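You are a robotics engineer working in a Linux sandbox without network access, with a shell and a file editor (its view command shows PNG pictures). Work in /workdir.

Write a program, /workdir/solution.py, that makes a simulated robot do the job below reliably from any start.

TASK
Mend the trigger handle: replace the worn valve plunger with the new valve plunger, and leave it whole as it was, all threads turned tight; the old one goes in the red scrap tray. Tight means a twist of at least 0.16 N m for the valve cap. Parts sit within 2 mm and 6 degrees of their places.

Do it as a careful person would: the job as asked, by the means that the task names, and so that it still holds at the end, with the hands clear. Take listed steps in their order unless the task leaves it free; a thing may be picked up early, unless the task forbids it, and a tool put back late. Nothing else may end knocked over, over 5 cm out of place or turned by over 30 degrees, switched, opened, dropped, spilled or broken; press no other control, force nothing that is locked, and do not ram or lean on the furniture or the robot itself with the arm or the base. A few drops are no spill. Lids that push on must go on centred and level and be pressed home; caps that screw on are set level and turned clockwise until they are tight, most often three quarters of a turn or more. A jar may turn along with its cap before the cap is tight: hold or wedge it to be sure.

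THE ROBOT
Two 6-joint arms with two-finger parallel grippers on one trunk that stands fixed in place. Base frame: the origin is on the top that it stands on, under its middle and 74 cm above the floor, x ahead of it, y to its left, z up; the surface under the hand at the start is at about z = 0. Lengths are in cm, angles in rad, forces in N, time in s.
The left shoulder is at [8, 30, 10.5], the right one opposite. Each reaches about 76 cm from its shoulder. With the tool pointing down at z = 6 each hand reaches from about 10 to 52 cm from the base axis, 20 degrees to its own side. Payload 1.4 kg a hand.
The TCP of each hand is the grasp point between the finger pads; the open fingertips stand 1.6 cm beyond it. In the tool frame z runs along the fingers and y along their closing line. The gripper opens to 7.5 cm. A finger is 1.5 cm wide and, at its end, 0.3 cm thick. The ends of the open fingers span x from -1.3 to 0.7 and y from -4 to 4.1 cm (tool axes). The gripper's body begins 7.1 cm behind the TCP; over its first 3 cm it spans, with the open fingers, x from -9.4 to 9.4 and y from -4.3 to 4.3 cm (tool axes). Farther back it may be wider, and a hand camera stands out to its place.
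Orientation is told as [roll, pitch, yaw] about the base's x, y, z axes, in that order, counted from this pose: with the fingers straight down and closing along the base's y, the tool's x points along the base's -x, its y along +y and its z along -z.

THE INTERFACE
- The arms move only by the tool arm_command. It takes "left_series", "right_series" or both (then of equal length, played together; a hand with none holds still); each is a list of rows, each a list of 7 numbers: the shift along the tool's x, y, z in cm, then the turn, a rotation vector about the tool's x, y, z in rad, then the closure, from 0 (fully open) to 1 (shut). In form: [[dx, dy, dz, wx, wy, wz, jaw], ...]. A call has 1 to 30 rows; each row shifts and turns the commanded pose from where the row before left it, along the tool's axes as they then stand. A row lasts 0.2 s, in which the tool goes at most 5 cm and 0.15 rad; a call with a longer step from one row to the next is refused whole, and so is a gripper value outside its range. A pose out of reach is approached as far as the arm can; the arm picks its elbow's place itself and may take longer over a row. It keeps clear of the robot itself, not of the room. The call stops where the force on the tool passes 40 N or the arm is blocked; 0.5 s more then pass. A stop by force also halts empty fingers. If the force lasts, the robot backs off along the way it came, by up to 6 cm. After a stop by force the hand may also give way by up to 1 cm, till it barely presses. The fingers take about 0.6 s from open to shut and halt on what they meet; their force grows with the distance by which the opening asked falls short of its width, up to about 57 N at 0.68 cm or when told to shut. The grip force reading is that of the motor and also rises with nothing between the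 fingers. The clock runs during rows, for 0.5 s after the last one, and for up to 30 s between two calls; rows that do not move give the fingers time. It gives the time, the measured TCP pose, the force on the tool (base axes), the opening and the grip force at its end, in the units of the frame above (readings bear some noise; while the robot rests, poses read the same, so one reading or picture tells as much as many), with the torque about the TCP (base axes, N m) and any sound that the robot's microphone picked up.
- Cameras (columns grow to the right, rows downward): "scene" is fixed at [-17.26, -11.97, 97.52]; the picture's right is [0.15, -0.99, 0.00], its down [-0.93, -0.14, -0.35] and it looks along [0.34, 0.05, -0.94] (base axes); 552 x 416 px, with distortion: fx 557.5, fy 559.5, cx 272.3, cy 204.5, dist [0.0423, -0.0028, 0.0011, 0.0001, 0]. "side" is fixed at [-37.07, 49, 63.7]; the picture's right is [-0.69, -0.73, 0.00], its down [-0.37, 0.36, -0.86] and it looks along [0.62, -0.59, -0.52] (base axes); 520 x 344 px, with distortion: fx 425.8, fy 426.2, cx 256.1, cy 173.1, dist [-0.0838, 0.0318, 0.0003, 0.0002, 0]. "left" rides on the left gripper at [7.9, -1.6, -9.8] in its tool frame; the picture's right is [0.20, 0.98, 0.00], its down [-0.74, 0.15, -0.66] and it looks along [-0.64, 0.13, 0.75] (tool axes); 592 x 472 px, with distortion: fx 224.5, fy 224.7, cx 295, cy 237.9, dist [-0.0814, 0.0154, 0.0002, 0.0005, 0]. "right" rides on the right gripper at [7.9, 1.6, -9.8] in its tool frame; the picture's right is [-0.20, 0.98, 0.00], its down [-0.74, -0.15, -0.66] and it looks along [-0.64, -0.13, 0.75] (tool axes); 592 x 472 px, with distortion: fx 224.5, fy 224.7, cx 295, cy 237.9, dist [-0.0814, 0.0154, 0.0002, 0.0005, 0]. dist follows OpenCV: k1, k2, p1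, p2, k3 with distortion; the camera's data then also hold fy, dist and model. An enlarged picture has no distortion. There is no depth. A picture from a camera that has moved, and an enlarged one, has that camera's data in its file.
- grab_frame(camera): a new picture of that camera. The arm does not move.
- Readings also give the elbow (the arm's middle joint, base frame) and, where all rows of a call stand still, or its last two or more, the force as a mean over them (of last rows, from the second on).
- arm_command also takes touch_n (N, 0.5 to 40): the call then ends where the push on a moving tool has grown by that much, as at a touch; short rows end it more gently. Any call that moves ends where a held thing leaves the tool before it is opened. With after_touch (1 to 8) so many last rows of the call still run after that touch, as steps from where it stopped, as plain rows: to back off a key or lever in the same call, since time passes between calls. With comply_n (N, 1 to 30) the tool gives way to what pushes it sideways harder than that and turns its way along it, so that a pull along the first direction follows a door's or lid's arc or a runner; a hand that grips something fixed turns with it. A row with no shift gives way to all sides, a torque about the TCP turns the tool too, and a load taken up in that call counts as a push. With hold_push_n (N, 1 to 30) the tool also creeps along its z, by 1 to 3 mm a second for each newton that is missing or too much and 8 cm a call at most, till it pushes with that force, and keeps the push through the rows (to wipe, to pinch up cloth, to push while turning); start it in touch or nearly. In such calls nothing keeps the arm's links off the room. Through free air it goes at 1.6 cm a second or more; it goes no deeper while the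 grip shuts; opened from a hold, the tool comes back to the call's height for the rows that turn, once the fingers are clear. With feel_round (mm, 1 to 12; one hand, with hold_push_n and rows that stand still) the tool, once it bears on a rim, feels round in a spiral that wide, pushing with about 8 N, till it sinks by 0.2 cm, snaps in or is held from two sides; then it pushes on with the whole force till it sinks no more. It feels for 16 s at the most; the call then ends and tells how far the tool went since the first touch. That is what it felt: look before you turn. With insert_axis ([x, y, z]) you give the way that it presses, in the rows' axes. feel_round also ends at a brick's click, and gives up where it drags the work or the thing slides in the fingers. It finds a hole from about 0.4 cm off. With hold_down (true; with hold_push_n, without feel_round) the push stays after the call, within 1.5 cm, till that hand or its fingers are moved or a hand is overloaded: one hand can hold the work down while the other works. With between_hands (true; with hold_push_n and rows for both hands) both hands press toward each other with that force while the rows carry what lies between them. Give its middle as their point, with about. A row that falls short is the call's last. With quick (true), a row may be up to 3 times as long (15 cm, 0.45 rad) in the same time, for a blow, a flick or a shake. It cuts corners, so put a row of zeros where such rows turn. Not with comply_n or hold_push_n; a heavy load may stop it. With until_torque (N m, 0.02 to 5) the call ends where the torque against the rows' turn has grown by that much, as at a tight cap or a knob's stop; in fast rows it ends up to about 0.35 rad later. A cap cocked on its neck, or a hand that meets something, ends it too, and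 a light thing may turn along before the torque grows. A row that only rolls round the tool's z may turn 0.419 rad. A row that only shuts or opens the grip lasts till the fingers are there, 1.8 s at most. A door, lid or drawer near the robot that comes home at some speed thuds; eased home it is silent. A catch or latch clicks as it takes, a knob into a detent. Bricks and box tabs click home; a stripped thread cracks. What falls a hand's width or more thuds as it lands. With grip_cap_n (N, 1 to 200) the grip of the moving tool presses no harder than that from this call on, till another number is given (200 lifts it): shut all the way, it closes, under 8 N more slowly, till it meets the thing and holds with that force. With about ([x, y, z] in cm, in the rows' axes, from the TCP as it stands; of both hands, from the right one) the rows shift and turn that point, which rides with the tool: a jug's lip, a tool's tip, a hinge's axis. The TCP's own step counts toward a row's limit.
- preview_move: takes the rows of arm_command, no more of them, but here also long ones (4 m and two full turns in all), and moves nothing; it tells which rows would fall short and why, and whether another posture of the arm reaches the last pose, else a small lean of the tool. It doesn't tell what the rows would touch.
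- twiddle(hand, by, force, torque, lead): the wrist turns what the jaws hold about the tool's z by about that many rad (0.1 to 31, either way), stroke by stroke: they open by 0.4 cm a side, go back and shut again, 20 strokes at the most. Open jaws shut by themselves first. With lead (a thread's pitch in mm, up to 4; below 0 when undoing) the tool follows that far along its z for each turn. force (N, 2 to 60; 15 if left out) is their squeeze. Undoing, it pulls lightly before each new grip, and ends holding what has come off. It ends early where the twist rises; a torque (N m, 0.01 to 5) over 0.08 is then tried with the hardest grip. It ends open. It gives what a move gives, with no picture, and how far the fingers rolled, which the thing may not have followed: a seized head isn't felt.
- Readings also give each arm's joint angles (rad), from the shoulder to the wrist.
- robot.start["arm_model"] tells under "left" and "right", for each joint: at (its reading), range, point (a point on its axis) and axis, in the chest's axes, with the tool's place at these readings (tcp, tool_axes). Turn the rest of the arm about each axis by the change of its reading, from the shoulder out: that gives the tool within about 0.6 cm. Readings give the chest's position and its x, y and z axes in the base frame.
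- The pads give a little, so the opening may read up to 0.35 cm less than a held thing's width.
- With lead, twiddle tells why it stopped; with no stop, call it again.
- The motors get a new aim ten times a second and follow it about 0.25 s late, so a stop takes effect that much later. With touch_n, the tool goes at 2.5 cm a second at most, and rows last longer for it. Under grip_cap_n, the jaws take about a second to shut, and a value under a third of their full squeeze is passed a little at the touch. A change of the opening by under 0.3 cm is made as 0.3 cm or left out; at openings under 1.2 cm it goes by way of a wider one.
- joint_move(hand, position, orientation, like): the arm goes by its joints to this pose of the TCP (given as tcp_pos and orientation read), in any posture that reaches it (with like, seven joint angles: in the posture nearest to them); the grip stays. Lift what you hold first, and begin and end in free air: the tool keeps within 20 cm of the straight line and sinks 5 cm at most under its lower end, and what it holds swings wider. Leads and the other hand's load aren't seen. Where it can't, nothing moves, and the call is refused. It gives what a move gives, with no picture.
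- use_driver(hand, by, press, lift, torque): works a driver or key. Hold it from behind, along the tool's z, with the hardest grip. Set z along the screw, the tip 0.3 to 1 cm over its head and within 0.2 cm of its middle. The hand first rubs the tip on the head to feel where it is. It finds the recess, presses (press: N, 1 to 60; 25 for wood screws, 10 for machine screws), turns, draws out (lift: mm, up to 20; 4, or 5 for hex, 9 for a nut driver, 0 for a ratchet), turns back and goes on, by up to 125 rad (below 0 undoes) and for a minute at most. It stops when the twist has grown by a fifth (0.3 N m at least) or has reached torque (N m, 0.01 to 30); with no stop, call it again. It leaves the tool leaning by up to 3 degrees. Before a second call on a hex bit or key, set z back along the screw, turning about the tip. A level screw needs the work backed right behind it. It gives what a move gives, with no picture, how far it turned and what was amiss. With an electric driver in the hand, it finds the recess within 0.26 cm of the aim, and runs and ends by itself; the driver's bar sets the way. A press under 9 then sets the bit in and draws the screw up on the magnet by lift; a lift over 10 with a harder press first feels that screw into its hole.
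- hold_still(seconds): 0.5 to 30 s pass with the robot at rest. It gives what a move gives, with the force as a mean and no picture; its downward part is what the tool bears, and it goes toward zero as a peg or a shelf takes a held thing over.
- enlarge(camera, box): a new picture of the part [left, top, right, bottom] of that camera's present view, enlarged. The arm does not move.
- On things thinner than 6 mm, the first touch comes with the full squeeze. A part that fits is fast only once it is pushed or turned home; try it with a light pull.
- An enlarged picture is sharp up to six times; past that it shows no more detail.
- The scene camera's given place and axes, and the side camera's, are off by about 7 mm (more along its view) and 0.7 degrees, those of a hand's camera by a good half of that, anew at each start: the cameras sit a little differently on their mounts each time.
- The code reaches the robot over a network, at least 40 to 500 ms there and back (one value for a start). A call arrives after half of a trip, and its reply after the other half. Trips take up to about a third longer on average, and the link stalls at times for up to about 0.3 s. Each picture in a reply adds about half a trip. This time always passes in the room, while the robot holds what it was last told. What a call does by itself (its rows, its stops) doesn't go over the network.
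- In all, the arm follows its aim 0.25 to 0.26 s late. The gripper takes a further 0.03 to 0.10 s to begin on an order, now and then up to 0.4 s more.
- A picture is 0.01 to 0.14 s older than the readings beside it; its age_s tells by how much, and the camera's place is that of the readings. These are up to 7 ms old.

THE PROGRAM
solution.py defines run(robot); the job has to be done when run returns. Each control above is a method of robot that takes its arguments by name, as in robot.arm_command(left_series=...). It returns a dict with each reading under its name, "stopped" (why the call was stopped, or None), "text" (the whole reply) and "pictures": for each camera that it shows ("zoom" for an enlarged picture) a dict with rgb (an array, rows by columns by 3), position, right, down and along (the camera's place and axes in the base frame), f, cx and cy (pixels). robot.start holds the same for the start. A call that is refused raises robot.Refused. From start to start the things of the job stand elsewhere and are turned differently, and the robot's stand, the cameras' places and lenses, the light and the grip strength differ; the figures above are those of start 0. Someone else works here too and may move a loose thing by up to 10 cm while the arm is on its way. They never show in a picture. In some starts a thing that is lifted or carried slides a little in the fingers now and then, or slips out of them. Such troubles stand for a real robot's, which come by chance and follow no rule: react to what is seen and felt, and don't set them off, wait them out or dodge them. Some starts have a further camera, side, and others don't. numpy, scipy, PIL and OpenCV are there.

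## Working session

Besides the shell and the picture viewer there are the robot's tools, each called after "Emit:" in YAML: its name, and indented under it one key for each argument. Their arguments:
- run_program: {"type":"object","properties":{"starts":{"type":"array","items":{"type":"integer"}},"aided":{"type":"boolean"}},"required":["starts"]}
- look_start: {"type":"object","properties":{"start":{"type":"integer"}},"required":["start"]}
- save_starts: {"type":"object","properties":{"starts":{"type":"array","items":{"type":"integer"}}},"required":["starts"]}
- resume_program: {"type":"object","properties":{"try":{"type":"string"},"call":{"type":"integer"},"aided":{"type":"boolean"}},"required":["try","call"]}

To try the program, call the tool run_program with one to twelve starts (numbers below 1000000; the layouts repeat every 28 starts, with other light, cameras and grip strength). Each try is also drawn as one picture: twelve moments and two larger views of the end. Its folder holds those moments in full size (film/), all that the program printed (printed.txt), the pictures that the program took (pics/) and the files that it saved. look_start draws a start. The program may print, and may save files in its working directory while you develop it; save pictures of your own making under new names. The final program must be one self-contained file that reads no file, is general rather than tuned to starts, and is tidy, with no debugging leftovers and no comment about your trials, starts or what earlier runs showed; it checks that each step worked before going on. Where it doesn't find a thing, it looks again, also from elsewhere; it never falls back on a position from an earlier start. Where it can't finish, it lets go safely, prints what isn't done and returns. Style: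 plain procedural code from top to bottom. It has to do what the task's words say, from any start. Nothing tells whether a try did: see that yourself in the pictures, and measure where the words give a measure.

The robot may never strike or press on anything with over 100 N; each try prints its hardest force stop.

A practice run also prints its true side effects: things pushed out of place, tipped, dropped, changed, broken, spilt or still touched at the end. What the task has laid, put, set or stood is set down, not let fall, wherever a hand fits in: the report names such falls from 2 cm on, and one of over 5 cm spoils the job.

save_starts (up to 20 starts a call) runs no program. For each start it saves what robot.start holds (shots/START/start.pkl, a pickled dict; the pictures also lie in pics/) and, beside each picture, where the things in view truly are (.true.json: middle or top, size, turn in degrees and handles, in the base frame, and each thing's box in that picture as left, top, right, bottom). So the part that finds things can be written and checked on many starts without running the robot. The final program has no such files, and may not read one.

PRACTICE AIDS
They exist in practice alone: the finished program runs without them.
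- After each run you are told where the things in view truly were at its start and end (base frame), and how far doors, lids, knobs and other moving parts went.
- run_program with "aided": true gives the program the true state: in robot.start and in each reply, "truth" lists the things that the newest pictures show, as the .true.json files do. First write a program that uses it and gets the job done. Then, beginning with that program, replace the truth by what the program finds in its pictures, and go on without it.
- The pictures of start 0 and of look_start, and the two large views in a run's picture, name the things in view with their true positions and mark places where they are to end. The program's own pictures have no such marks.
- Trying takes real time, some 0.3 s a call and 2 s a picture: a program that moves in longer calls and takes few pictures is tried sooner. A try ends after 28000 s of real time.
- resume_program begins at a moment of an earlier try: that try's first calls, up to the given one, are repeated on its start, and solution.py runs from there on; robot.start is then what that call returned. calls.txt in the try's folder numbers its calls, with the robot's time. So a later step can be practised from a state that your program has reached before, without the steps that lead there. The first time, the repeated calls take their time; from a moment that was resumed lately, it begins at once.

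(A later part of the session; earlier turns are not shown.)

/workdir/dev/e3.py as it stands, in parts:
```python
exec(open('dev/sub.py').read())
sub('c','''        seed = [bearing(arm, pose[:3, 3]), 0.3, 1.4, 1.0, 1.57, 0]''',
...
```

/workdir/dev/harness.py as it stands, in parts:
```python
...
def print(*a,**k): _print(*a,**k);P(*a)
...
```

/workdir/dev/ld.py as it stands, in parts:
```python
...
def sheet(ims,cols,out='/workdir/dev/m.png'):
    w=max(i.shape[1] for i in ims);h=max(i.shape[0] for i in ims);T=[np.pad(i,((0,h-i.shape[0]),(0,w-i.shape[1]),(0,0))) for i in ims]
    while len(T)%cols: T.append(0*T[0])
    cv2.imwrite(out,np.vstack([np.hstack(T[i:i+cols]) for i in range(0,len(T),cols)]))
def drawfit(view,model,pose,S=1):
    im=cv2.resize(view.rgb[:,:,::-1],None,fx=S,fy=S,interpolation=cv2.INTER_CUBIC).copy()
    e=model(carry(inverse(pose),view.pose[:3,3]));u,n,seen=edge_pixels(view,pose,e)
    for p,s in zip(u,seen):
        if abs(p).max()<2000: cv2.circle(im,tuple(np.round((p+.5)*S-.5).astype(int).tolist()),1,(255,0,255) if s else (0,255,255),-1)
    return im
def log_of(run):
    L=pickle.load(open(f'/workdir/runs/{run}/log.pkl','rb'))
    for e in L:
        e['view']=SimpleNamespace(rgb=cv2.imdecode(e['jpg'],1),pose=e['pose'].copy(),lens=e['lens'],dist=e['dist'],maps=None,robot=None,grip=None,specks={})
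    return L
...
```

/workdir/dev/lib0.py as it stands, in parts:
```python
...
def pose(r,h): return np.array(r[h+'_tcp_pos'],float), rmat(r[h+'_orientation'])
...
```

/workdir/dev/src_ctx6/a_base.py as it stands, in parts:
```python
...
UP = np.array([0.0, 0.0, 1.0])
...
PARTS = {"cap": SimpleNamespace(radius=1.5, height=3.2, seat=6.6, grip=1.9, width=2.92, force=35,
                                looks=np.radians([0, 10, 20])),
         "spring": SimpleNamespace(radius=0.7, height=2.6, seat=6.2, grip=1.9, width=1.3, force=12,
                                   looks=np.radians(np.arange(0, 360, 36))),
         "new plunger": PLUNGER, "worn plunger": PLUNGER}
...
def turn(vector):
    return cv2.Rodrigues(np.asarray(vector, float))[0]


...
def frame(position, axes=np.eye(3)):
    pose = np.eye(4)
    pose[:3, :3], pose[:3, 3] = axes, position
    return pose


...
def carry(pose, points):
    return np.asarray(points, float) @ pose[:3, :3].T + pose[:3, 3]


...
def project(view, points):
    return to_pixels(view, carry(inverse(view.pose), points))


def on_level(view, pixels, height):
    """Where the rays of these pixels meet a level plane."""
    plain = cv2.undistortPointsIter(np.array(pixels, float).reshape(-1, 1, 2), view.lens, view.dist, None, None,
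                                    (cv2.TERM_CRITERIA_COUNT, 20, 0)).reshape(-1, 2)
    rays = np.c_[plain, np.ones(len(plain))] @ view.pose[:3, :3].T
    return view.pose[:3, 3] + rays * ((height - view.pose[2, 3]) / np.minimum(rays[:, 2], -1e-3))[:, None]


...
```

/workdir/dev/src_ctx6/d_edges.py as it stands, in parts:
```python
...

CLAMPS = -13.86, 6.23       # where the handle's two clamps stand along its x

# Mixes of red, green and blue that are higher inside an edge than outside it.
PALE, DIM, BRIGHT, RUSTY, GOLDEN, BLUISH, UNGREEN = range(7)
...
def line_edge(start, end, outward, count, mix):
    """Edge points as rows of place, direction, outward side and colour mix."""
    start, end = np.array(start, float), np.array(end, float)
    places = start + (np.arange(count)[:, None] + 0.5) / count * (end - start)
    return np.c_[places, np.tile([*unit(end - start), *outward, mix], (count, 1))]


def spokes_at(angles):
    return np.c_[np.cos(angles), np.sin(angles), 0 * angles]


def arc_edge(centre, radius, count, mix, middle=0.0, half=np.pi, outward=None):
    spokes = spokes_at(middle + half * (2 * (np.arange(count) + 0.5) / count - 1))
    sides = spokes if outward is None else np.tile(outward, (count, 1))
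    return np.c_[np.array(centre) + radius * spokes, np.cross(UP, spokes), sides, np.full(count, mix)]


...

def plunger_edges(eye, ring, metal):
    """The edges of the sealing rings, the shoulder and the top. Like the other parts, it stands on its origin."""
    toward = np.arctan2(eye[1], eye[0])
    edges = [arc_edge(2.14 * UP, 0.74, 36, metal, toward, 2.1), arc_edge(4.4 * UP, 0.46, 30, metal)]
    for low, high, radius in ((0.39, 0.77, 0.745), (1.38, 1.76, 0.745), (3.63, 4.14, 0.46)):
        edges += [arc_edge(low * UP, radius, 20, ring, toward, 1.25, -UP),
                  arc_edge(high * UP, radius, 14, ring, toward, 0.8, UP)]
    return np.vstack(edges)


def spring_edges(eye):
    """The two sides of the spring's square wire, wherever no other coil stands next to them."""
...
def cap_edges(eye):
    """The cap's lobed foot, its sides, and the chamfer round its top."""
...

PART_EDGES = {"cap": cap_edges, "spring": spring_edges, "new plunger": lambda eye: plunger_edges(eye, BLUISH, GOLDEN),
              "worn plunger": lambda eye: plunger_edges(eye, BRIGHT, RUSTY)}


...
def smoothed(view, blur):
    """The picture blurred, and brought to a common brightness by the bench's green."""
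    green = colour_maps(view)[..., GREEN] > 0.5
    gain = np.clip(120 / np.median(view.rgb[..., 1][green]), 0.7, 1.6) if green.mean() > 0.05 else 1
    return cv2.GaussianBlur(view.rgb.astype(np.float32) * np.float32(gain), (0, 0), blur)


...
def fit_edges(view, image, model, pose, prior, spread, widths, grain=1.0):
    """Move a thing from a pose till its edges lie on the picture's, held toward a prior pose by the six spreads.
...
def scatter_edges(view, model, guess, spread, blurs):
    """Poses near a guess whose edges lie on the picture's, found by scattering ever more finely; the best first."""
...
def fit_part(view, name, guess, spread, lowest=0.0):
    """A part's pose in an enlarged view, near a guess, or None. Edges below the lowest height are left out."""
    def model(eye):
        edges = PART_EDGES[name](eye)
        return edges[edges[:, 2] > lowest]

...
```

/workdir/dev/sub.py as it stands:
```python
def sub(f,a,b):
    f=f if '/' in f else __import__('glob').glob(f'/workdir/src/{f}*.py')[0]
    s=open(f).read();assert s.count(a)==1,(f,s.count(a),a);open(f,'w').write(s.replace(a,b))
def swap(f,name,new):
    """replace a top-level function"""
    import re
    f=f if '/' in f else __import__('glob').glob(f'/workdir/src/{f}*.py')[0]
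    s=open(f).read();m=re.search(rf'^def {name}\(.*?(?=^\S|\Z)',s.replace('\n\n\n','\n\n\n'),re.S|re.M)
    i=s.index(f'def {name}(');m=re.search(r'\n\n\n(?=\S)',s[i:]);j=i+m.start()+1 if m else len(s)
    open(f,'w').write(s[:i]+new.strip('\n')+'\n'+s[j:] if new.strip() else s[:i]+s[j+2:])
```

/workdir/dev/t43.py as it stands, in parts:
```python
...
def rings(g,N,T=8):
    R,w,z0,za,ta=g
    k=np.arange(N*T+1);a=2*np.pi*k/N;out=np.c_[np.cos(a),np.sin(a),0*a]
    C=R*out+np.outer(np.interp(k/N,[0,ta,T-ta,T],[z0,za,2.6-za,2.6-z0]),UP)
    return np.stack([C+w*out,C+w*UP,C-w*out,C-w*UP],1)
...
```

View /workdir/dev/m.png

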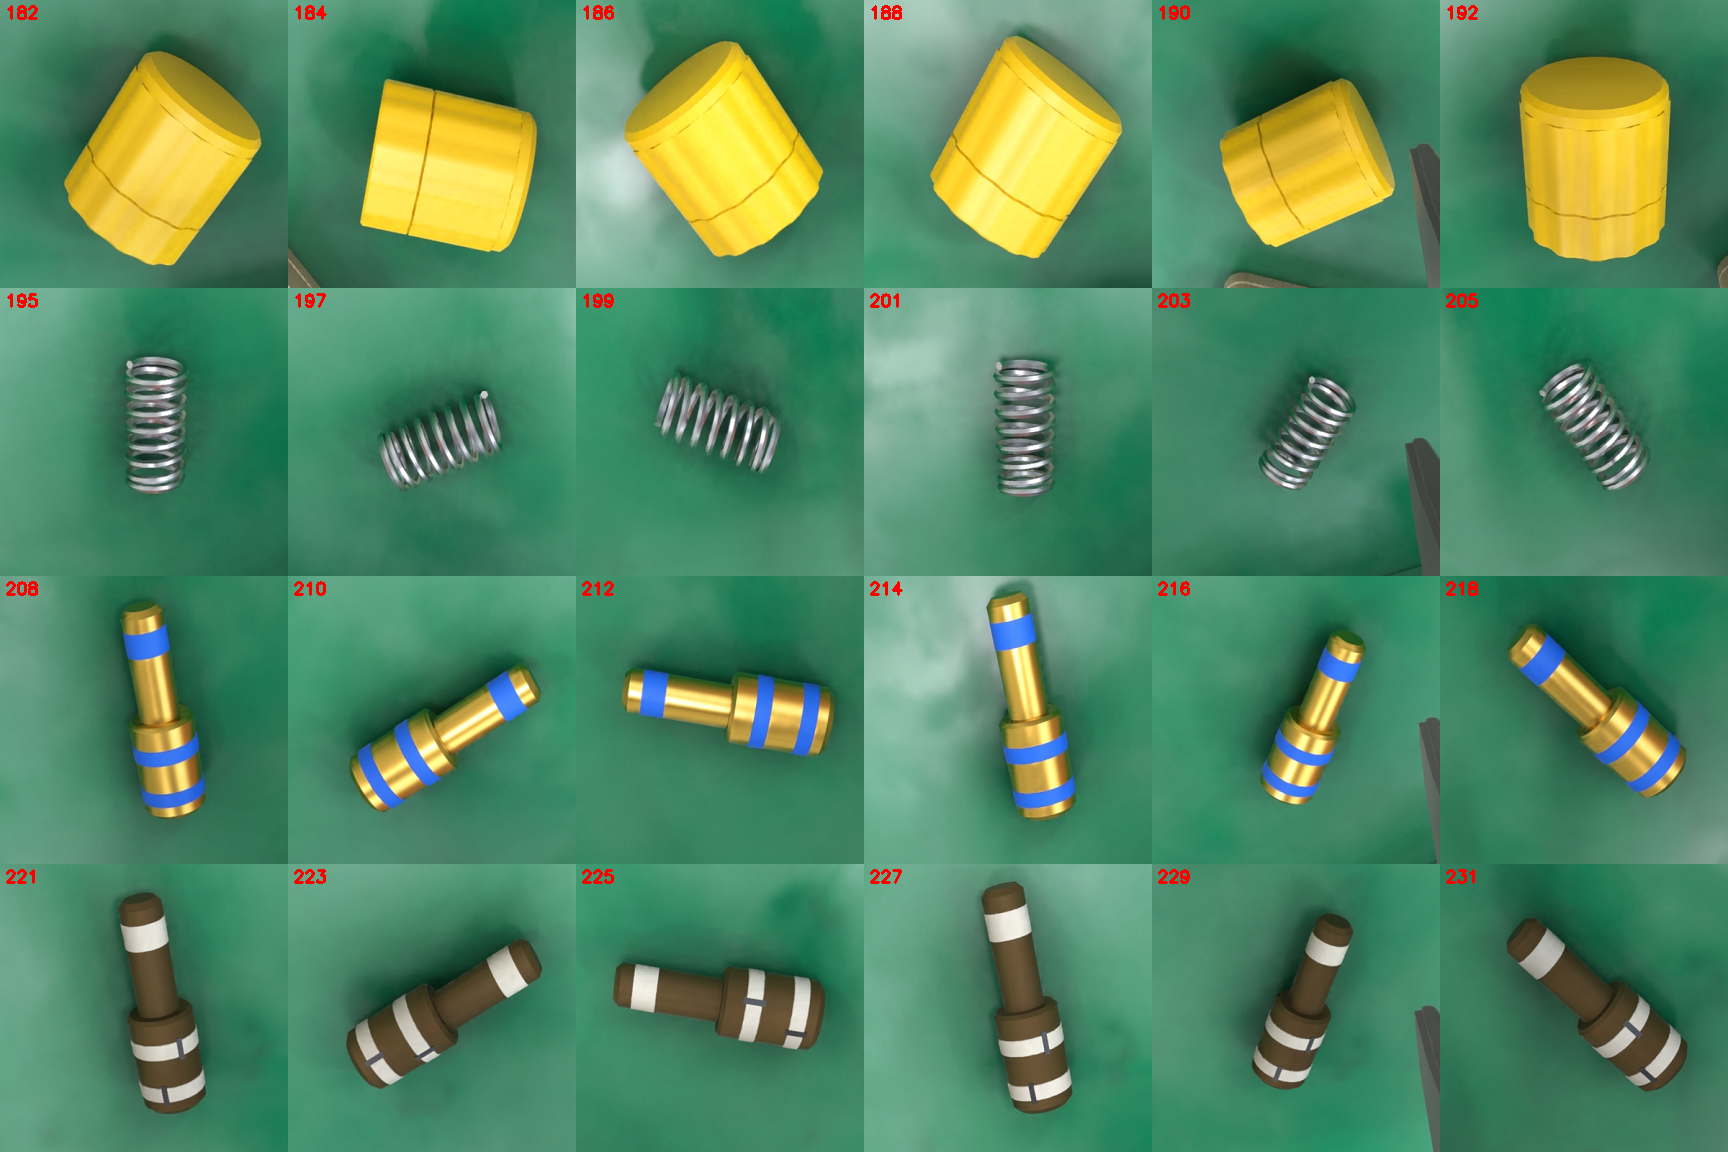

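```bash
cd /workdir && cat > dev/e4.py <<'EOF'
exec(open('dev/sub.py').read())
swap('d','plunger_edges','''
def ring_edges(eye, mix):
    """The edges of a plunger's sealing rings. Like the other parts, it stands on its origin."""
    toward = np.arctan2(eye[1], eye[0])
    return np.vstack([arc_edge(z * UP, radius, count, mix, toward, half, outward)
                      for low, high, radius in ((0.39, 0.77, 0.745), (1.38, 1.76, 0.745), (3.63, 4.14, 0.46))
                      for z, count, half, outward in ((low, 20, 1.25, -UP), (high, 14, 0.8, UP))])


def plunger_edges(eye, ring, metal):
    """The edges of the shoulder, the top and the rings."""
    return np.vstack([arc_edge(2.14 * UP, 0.74, 36, metal, np.arctan2(eye[1], eye[0]), 2.1),
                      arc_edge(4.4 * UP, 0.46, 30, metal), ring_edges(eye, ring)])
''')
sub('d','''PART_EDGES = {"cap": cap_edges, "spring": spring_edges, "new plunger": lambda eye: plunger_edges(eye, BLUISH, GOLDEN),
              "worn plunger": lambda eye: plunger_edges(eye, BRIGHT, RUSTY)}
''','''def outline_edges(eye, drums, ends, mix):
    """The outline, from any side, of drums (low, high, radius) on one axis, with their two ends (height, radius)."""
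    toward, edges = np.arctan2(eye[1], eye[0]), []
    for low, high, radius in drums:
        half = np.arccos(min(radius / np.hypot(eye[0], eye[1]), 1))
        edges += [line_edge(radius * side + low * UP, radius * side + high * UP, side, 20, mix)
                  for side in spokes_at(toward + np.array([-half, half]))]
    for (z, radius), way in zip(ends, (-1, 1)):
        edges.append(arc_edge(z * UP, radius, 16, mix, toward + np.pi * (way * (eye[2] - z) > 0), 1.1, way * UP))
    return np.vstack(edges)


def standing_edges(name, eye):
    if name == "cap":
        return cap_edges(eye)
    if name == "spring":
        return spring_edges(eye)
    return plunger_edges(eye, *((BLUISH, GOLDEN) if name == "new plunger" else (BRIGHT, RUSTY)))


def fallen_edges(name, eye):
    """A part's outline, and what tells its foot from its top: the cap's seam or the plunger's rings."""
    if name == "spring":
        return outline_edges(eye, [(0.1, 2.5, 0.68)], [(-0.05, 0.62), (2.65, 0.62)], UNGREEN)
    if name == "cap":
        seam = [arc_edge((SEAM + 0.03 * way) * UP, 1.47, 24, DIM, np.arctan2(eye[1], eye[0]), 1, way * UP)
                for way in (-1, 1)]
        return np.vstack([outline_edges(eye, [(0.15, 3, 1.48)], [(0.03, 1.42), (3.18, 1.38)], GOLDEN), *seam])
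    return np.vstack([outline_edges(eye, [(0.25, 2.1, 0.74), (2.5, 4.3, 0.42)], [(0, 0.58), (4.5, 0.33)], UNGREEN),
                      ring_edges(eye, BLUISH if name == "new plunger" else BRIGHT)])
''')
sub('d','''CLAMPS = -13.86, 6.23       # where the handle's two clamps stand along its x
''','''CLAMPS = -13.86, 6.23       # where the handle's two clamps stand along its x
SEAM = 0.95                 # the height of the dark line round the cap
''')
sub('d',"edges = PART_EDGES[name](eye)","edges = standing_edges(name, eye)")
s=open('src/d_edges.py').read()
s+='''

def fit_fallen(view, name, spot):
    """The pose of a part that lies on its side near a spot, its x pointing down, or None."""
    def model(eye):
        return fallen_edges(name, eye)

    part, image, fits = PARTS[name], smoothed(view, 1.0), []
    spread = np.array([0.3, 0.6, 0.6, 0.2, 0.02, 0.01])
    for yaw in np.arange(16) * np.pi / 8:
        guess = frame(spot + part.radius * UP, turn([0, 0, yaw]) @ turn([0, np.pi / 2, 0])) @ frame(-part.height / 2 * UP)
        trial = scatter_edges(view, model, guess, spread, (16, 10, 6, 3))[0]
        fits.append(fit_edges(view, image, model, trial, trial, spread, (6, 4, 3), 1.5))
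    best = max(fits, key=lambda fit: fit.fitting)
    best.all = fits
    return best if best.share > 0.0 and best.fitting > 30 else None
'''
open('src/d_edges.py','w').write(s)
EOF
python dev/e4.py; cat > dev/t55.py <<'EOF'
exec(open('/workdir/dev/ld.py').read())
TN={'cap':'valve cap','spring':'valve spring','new plunger':'new valve plunger','worn plunger':'worn valve plunger'}
L=log_of('028_start13');ims=[];rng=np.random.default_rng(1)
for e in L:
    if e['tag'].startswith('L'):
        n=e['tag'][2:];v=e['view'];v.grip=e['camera'],e['gap'];spot=e['places'][n][:3,3]+rng.normal(size=3)*[.4,.4,0];t0=time.time()
        f=fit_fallen(v,n,spot);t1=time.time()-t0;ax=f.pose[:3,2];mid=carry(f.pose,PARTS[n].height/2*UP)
        opp=max([g.share for g in f.all if g.pose[:3,2]@ax<-.9]+[0]);oth=max([g.share for g in f.all if abs(g.pose[:3,2]@ax)<.9]+[0])
        up=on_level(v,project(v,mid),PARTS[n].height/2)[0]*[1,1,0];u=fit_part(v,n,frame(up),np.array([.6,.6,.3,.02,.02]))
        print(e['call'],n,f'share {f.share:.2f} opp {opp:.2f} other {oth:.2f} upright {u and round(u.share,2)}',mid,round(np.degrees(np.arctan2(ax[1],ax[0]))),round(t1,1))
        ims.append(cv2.resize(drawfit(v,lambda eye:fallen_edges(n,eye),f.pose)[36:436,96:496],None,fx=.72,fy=.72,interpolation=cv2.INTER_AREA))
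sheet(ims,6)
EOF
python dev/t55.py
```

```text
182 cap share 0.69 opp 0.53 other 0.22 upright None [ 20.78 -13.22   1.75] -180 2.8
184 cap share 0.63 opp 0.57 other 0.25 upright None [ 20.78 -13.36   1.62] 180 2.6
186 cap share 0.68 opp 0.53 other 0.18 upright None [ 20.87 -13.3    1.74] -178 2.9
188 cap share 0.72 opp 0.57 other 0.38 upright None [ 20.64 -13.33   1.89] -180 2.9
190 cap share 0.71 opp 0.57 other 0.14 upright None [ 20.74 -13.45   1.88] 180 2.8
192 cap share 0.61 opp 0.47 other 0.25 upright None [ 20.93 -13.26   1.78] -179 2.9
195 spring share 0.61 opp 0.60 other 0.22 upright None [ 29.99 -26.67  -0.35] 174 2.1
197 spring share 0.43 opp 0.43 other 0.24 upright None [ 29.83 -26.17  -0.42] 175 1.9
199 spring share 0.47 opp 0.47 other 0.25 upright None [ 29.71 -27.15  -0.42] -5 1.9
201 spring share 0.47 opp 0.46 other 0.24 upright None [ 29.86 -26.6   -0.49] 175 2.0
203 spring share 0.65 opp 0.62 other 0.25 upright None [ 30.23 -26.24  -0.41] 175 1.9
205 spring share 0.60 opp 0.58 other 0.22 upright None [ 30.08 -26.92  -0.2 ] 174 2.0
208 new plunger share 0.60 opp 0.14 other 0.08 upright None [ 37.69 -35.71   0.81] 168 2.5
210 new plunger share 0.67 opp 0.21 other 0.09 upright None [ 37.73 -35.66   0.8 ] 167 2.4
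212 new plunger share 0.65 opp 0.25 other 0.06 upright None [ 37.89 -35.76   0.9 ] 167 2.4
214 new plunger share 0.63 opp 0.18 other 0.09 upright None [ 37.66 -35.58   0.81] 167 2.7
216 new plunger share 0.66 opp 0.18 other 0.14 upright None [ 37.52 -35.65   0.99] 168 2.6
218 new plunger share 0.59 opp 0.27 other 0.12 upright None [ 37.83 -35.84   0.66] 169 2.5
221 worn plunger share 0.65 opp 0.26 other 0.12 upright None [ 27.88 -35.67   1.09] 162 2.5
223 worn plunger share 0.69 opp 0.27 other 0.08 upright None [ 27.74 -35.81   0.89] 164 2.6
225 worn plunger share 0.64 opp 0.33 other 0.12 upright None [ 27.89 -35.79   0.83] 161 2.6
227 worn plunger share 0.65 opp 0.27 other 0.12 upright None [ 27.85 -35.62   0.97] 162 2.5
229 worn plunger share 0.73 opp 0.25 other 0.12 upright None [ 27.62 -35.75   1.06] 163 2.6
231 worn plunger share 0.65 opp 0.25 other 0.07 upright None [ 28.01 -35.67   1.06] 162 2.5
```

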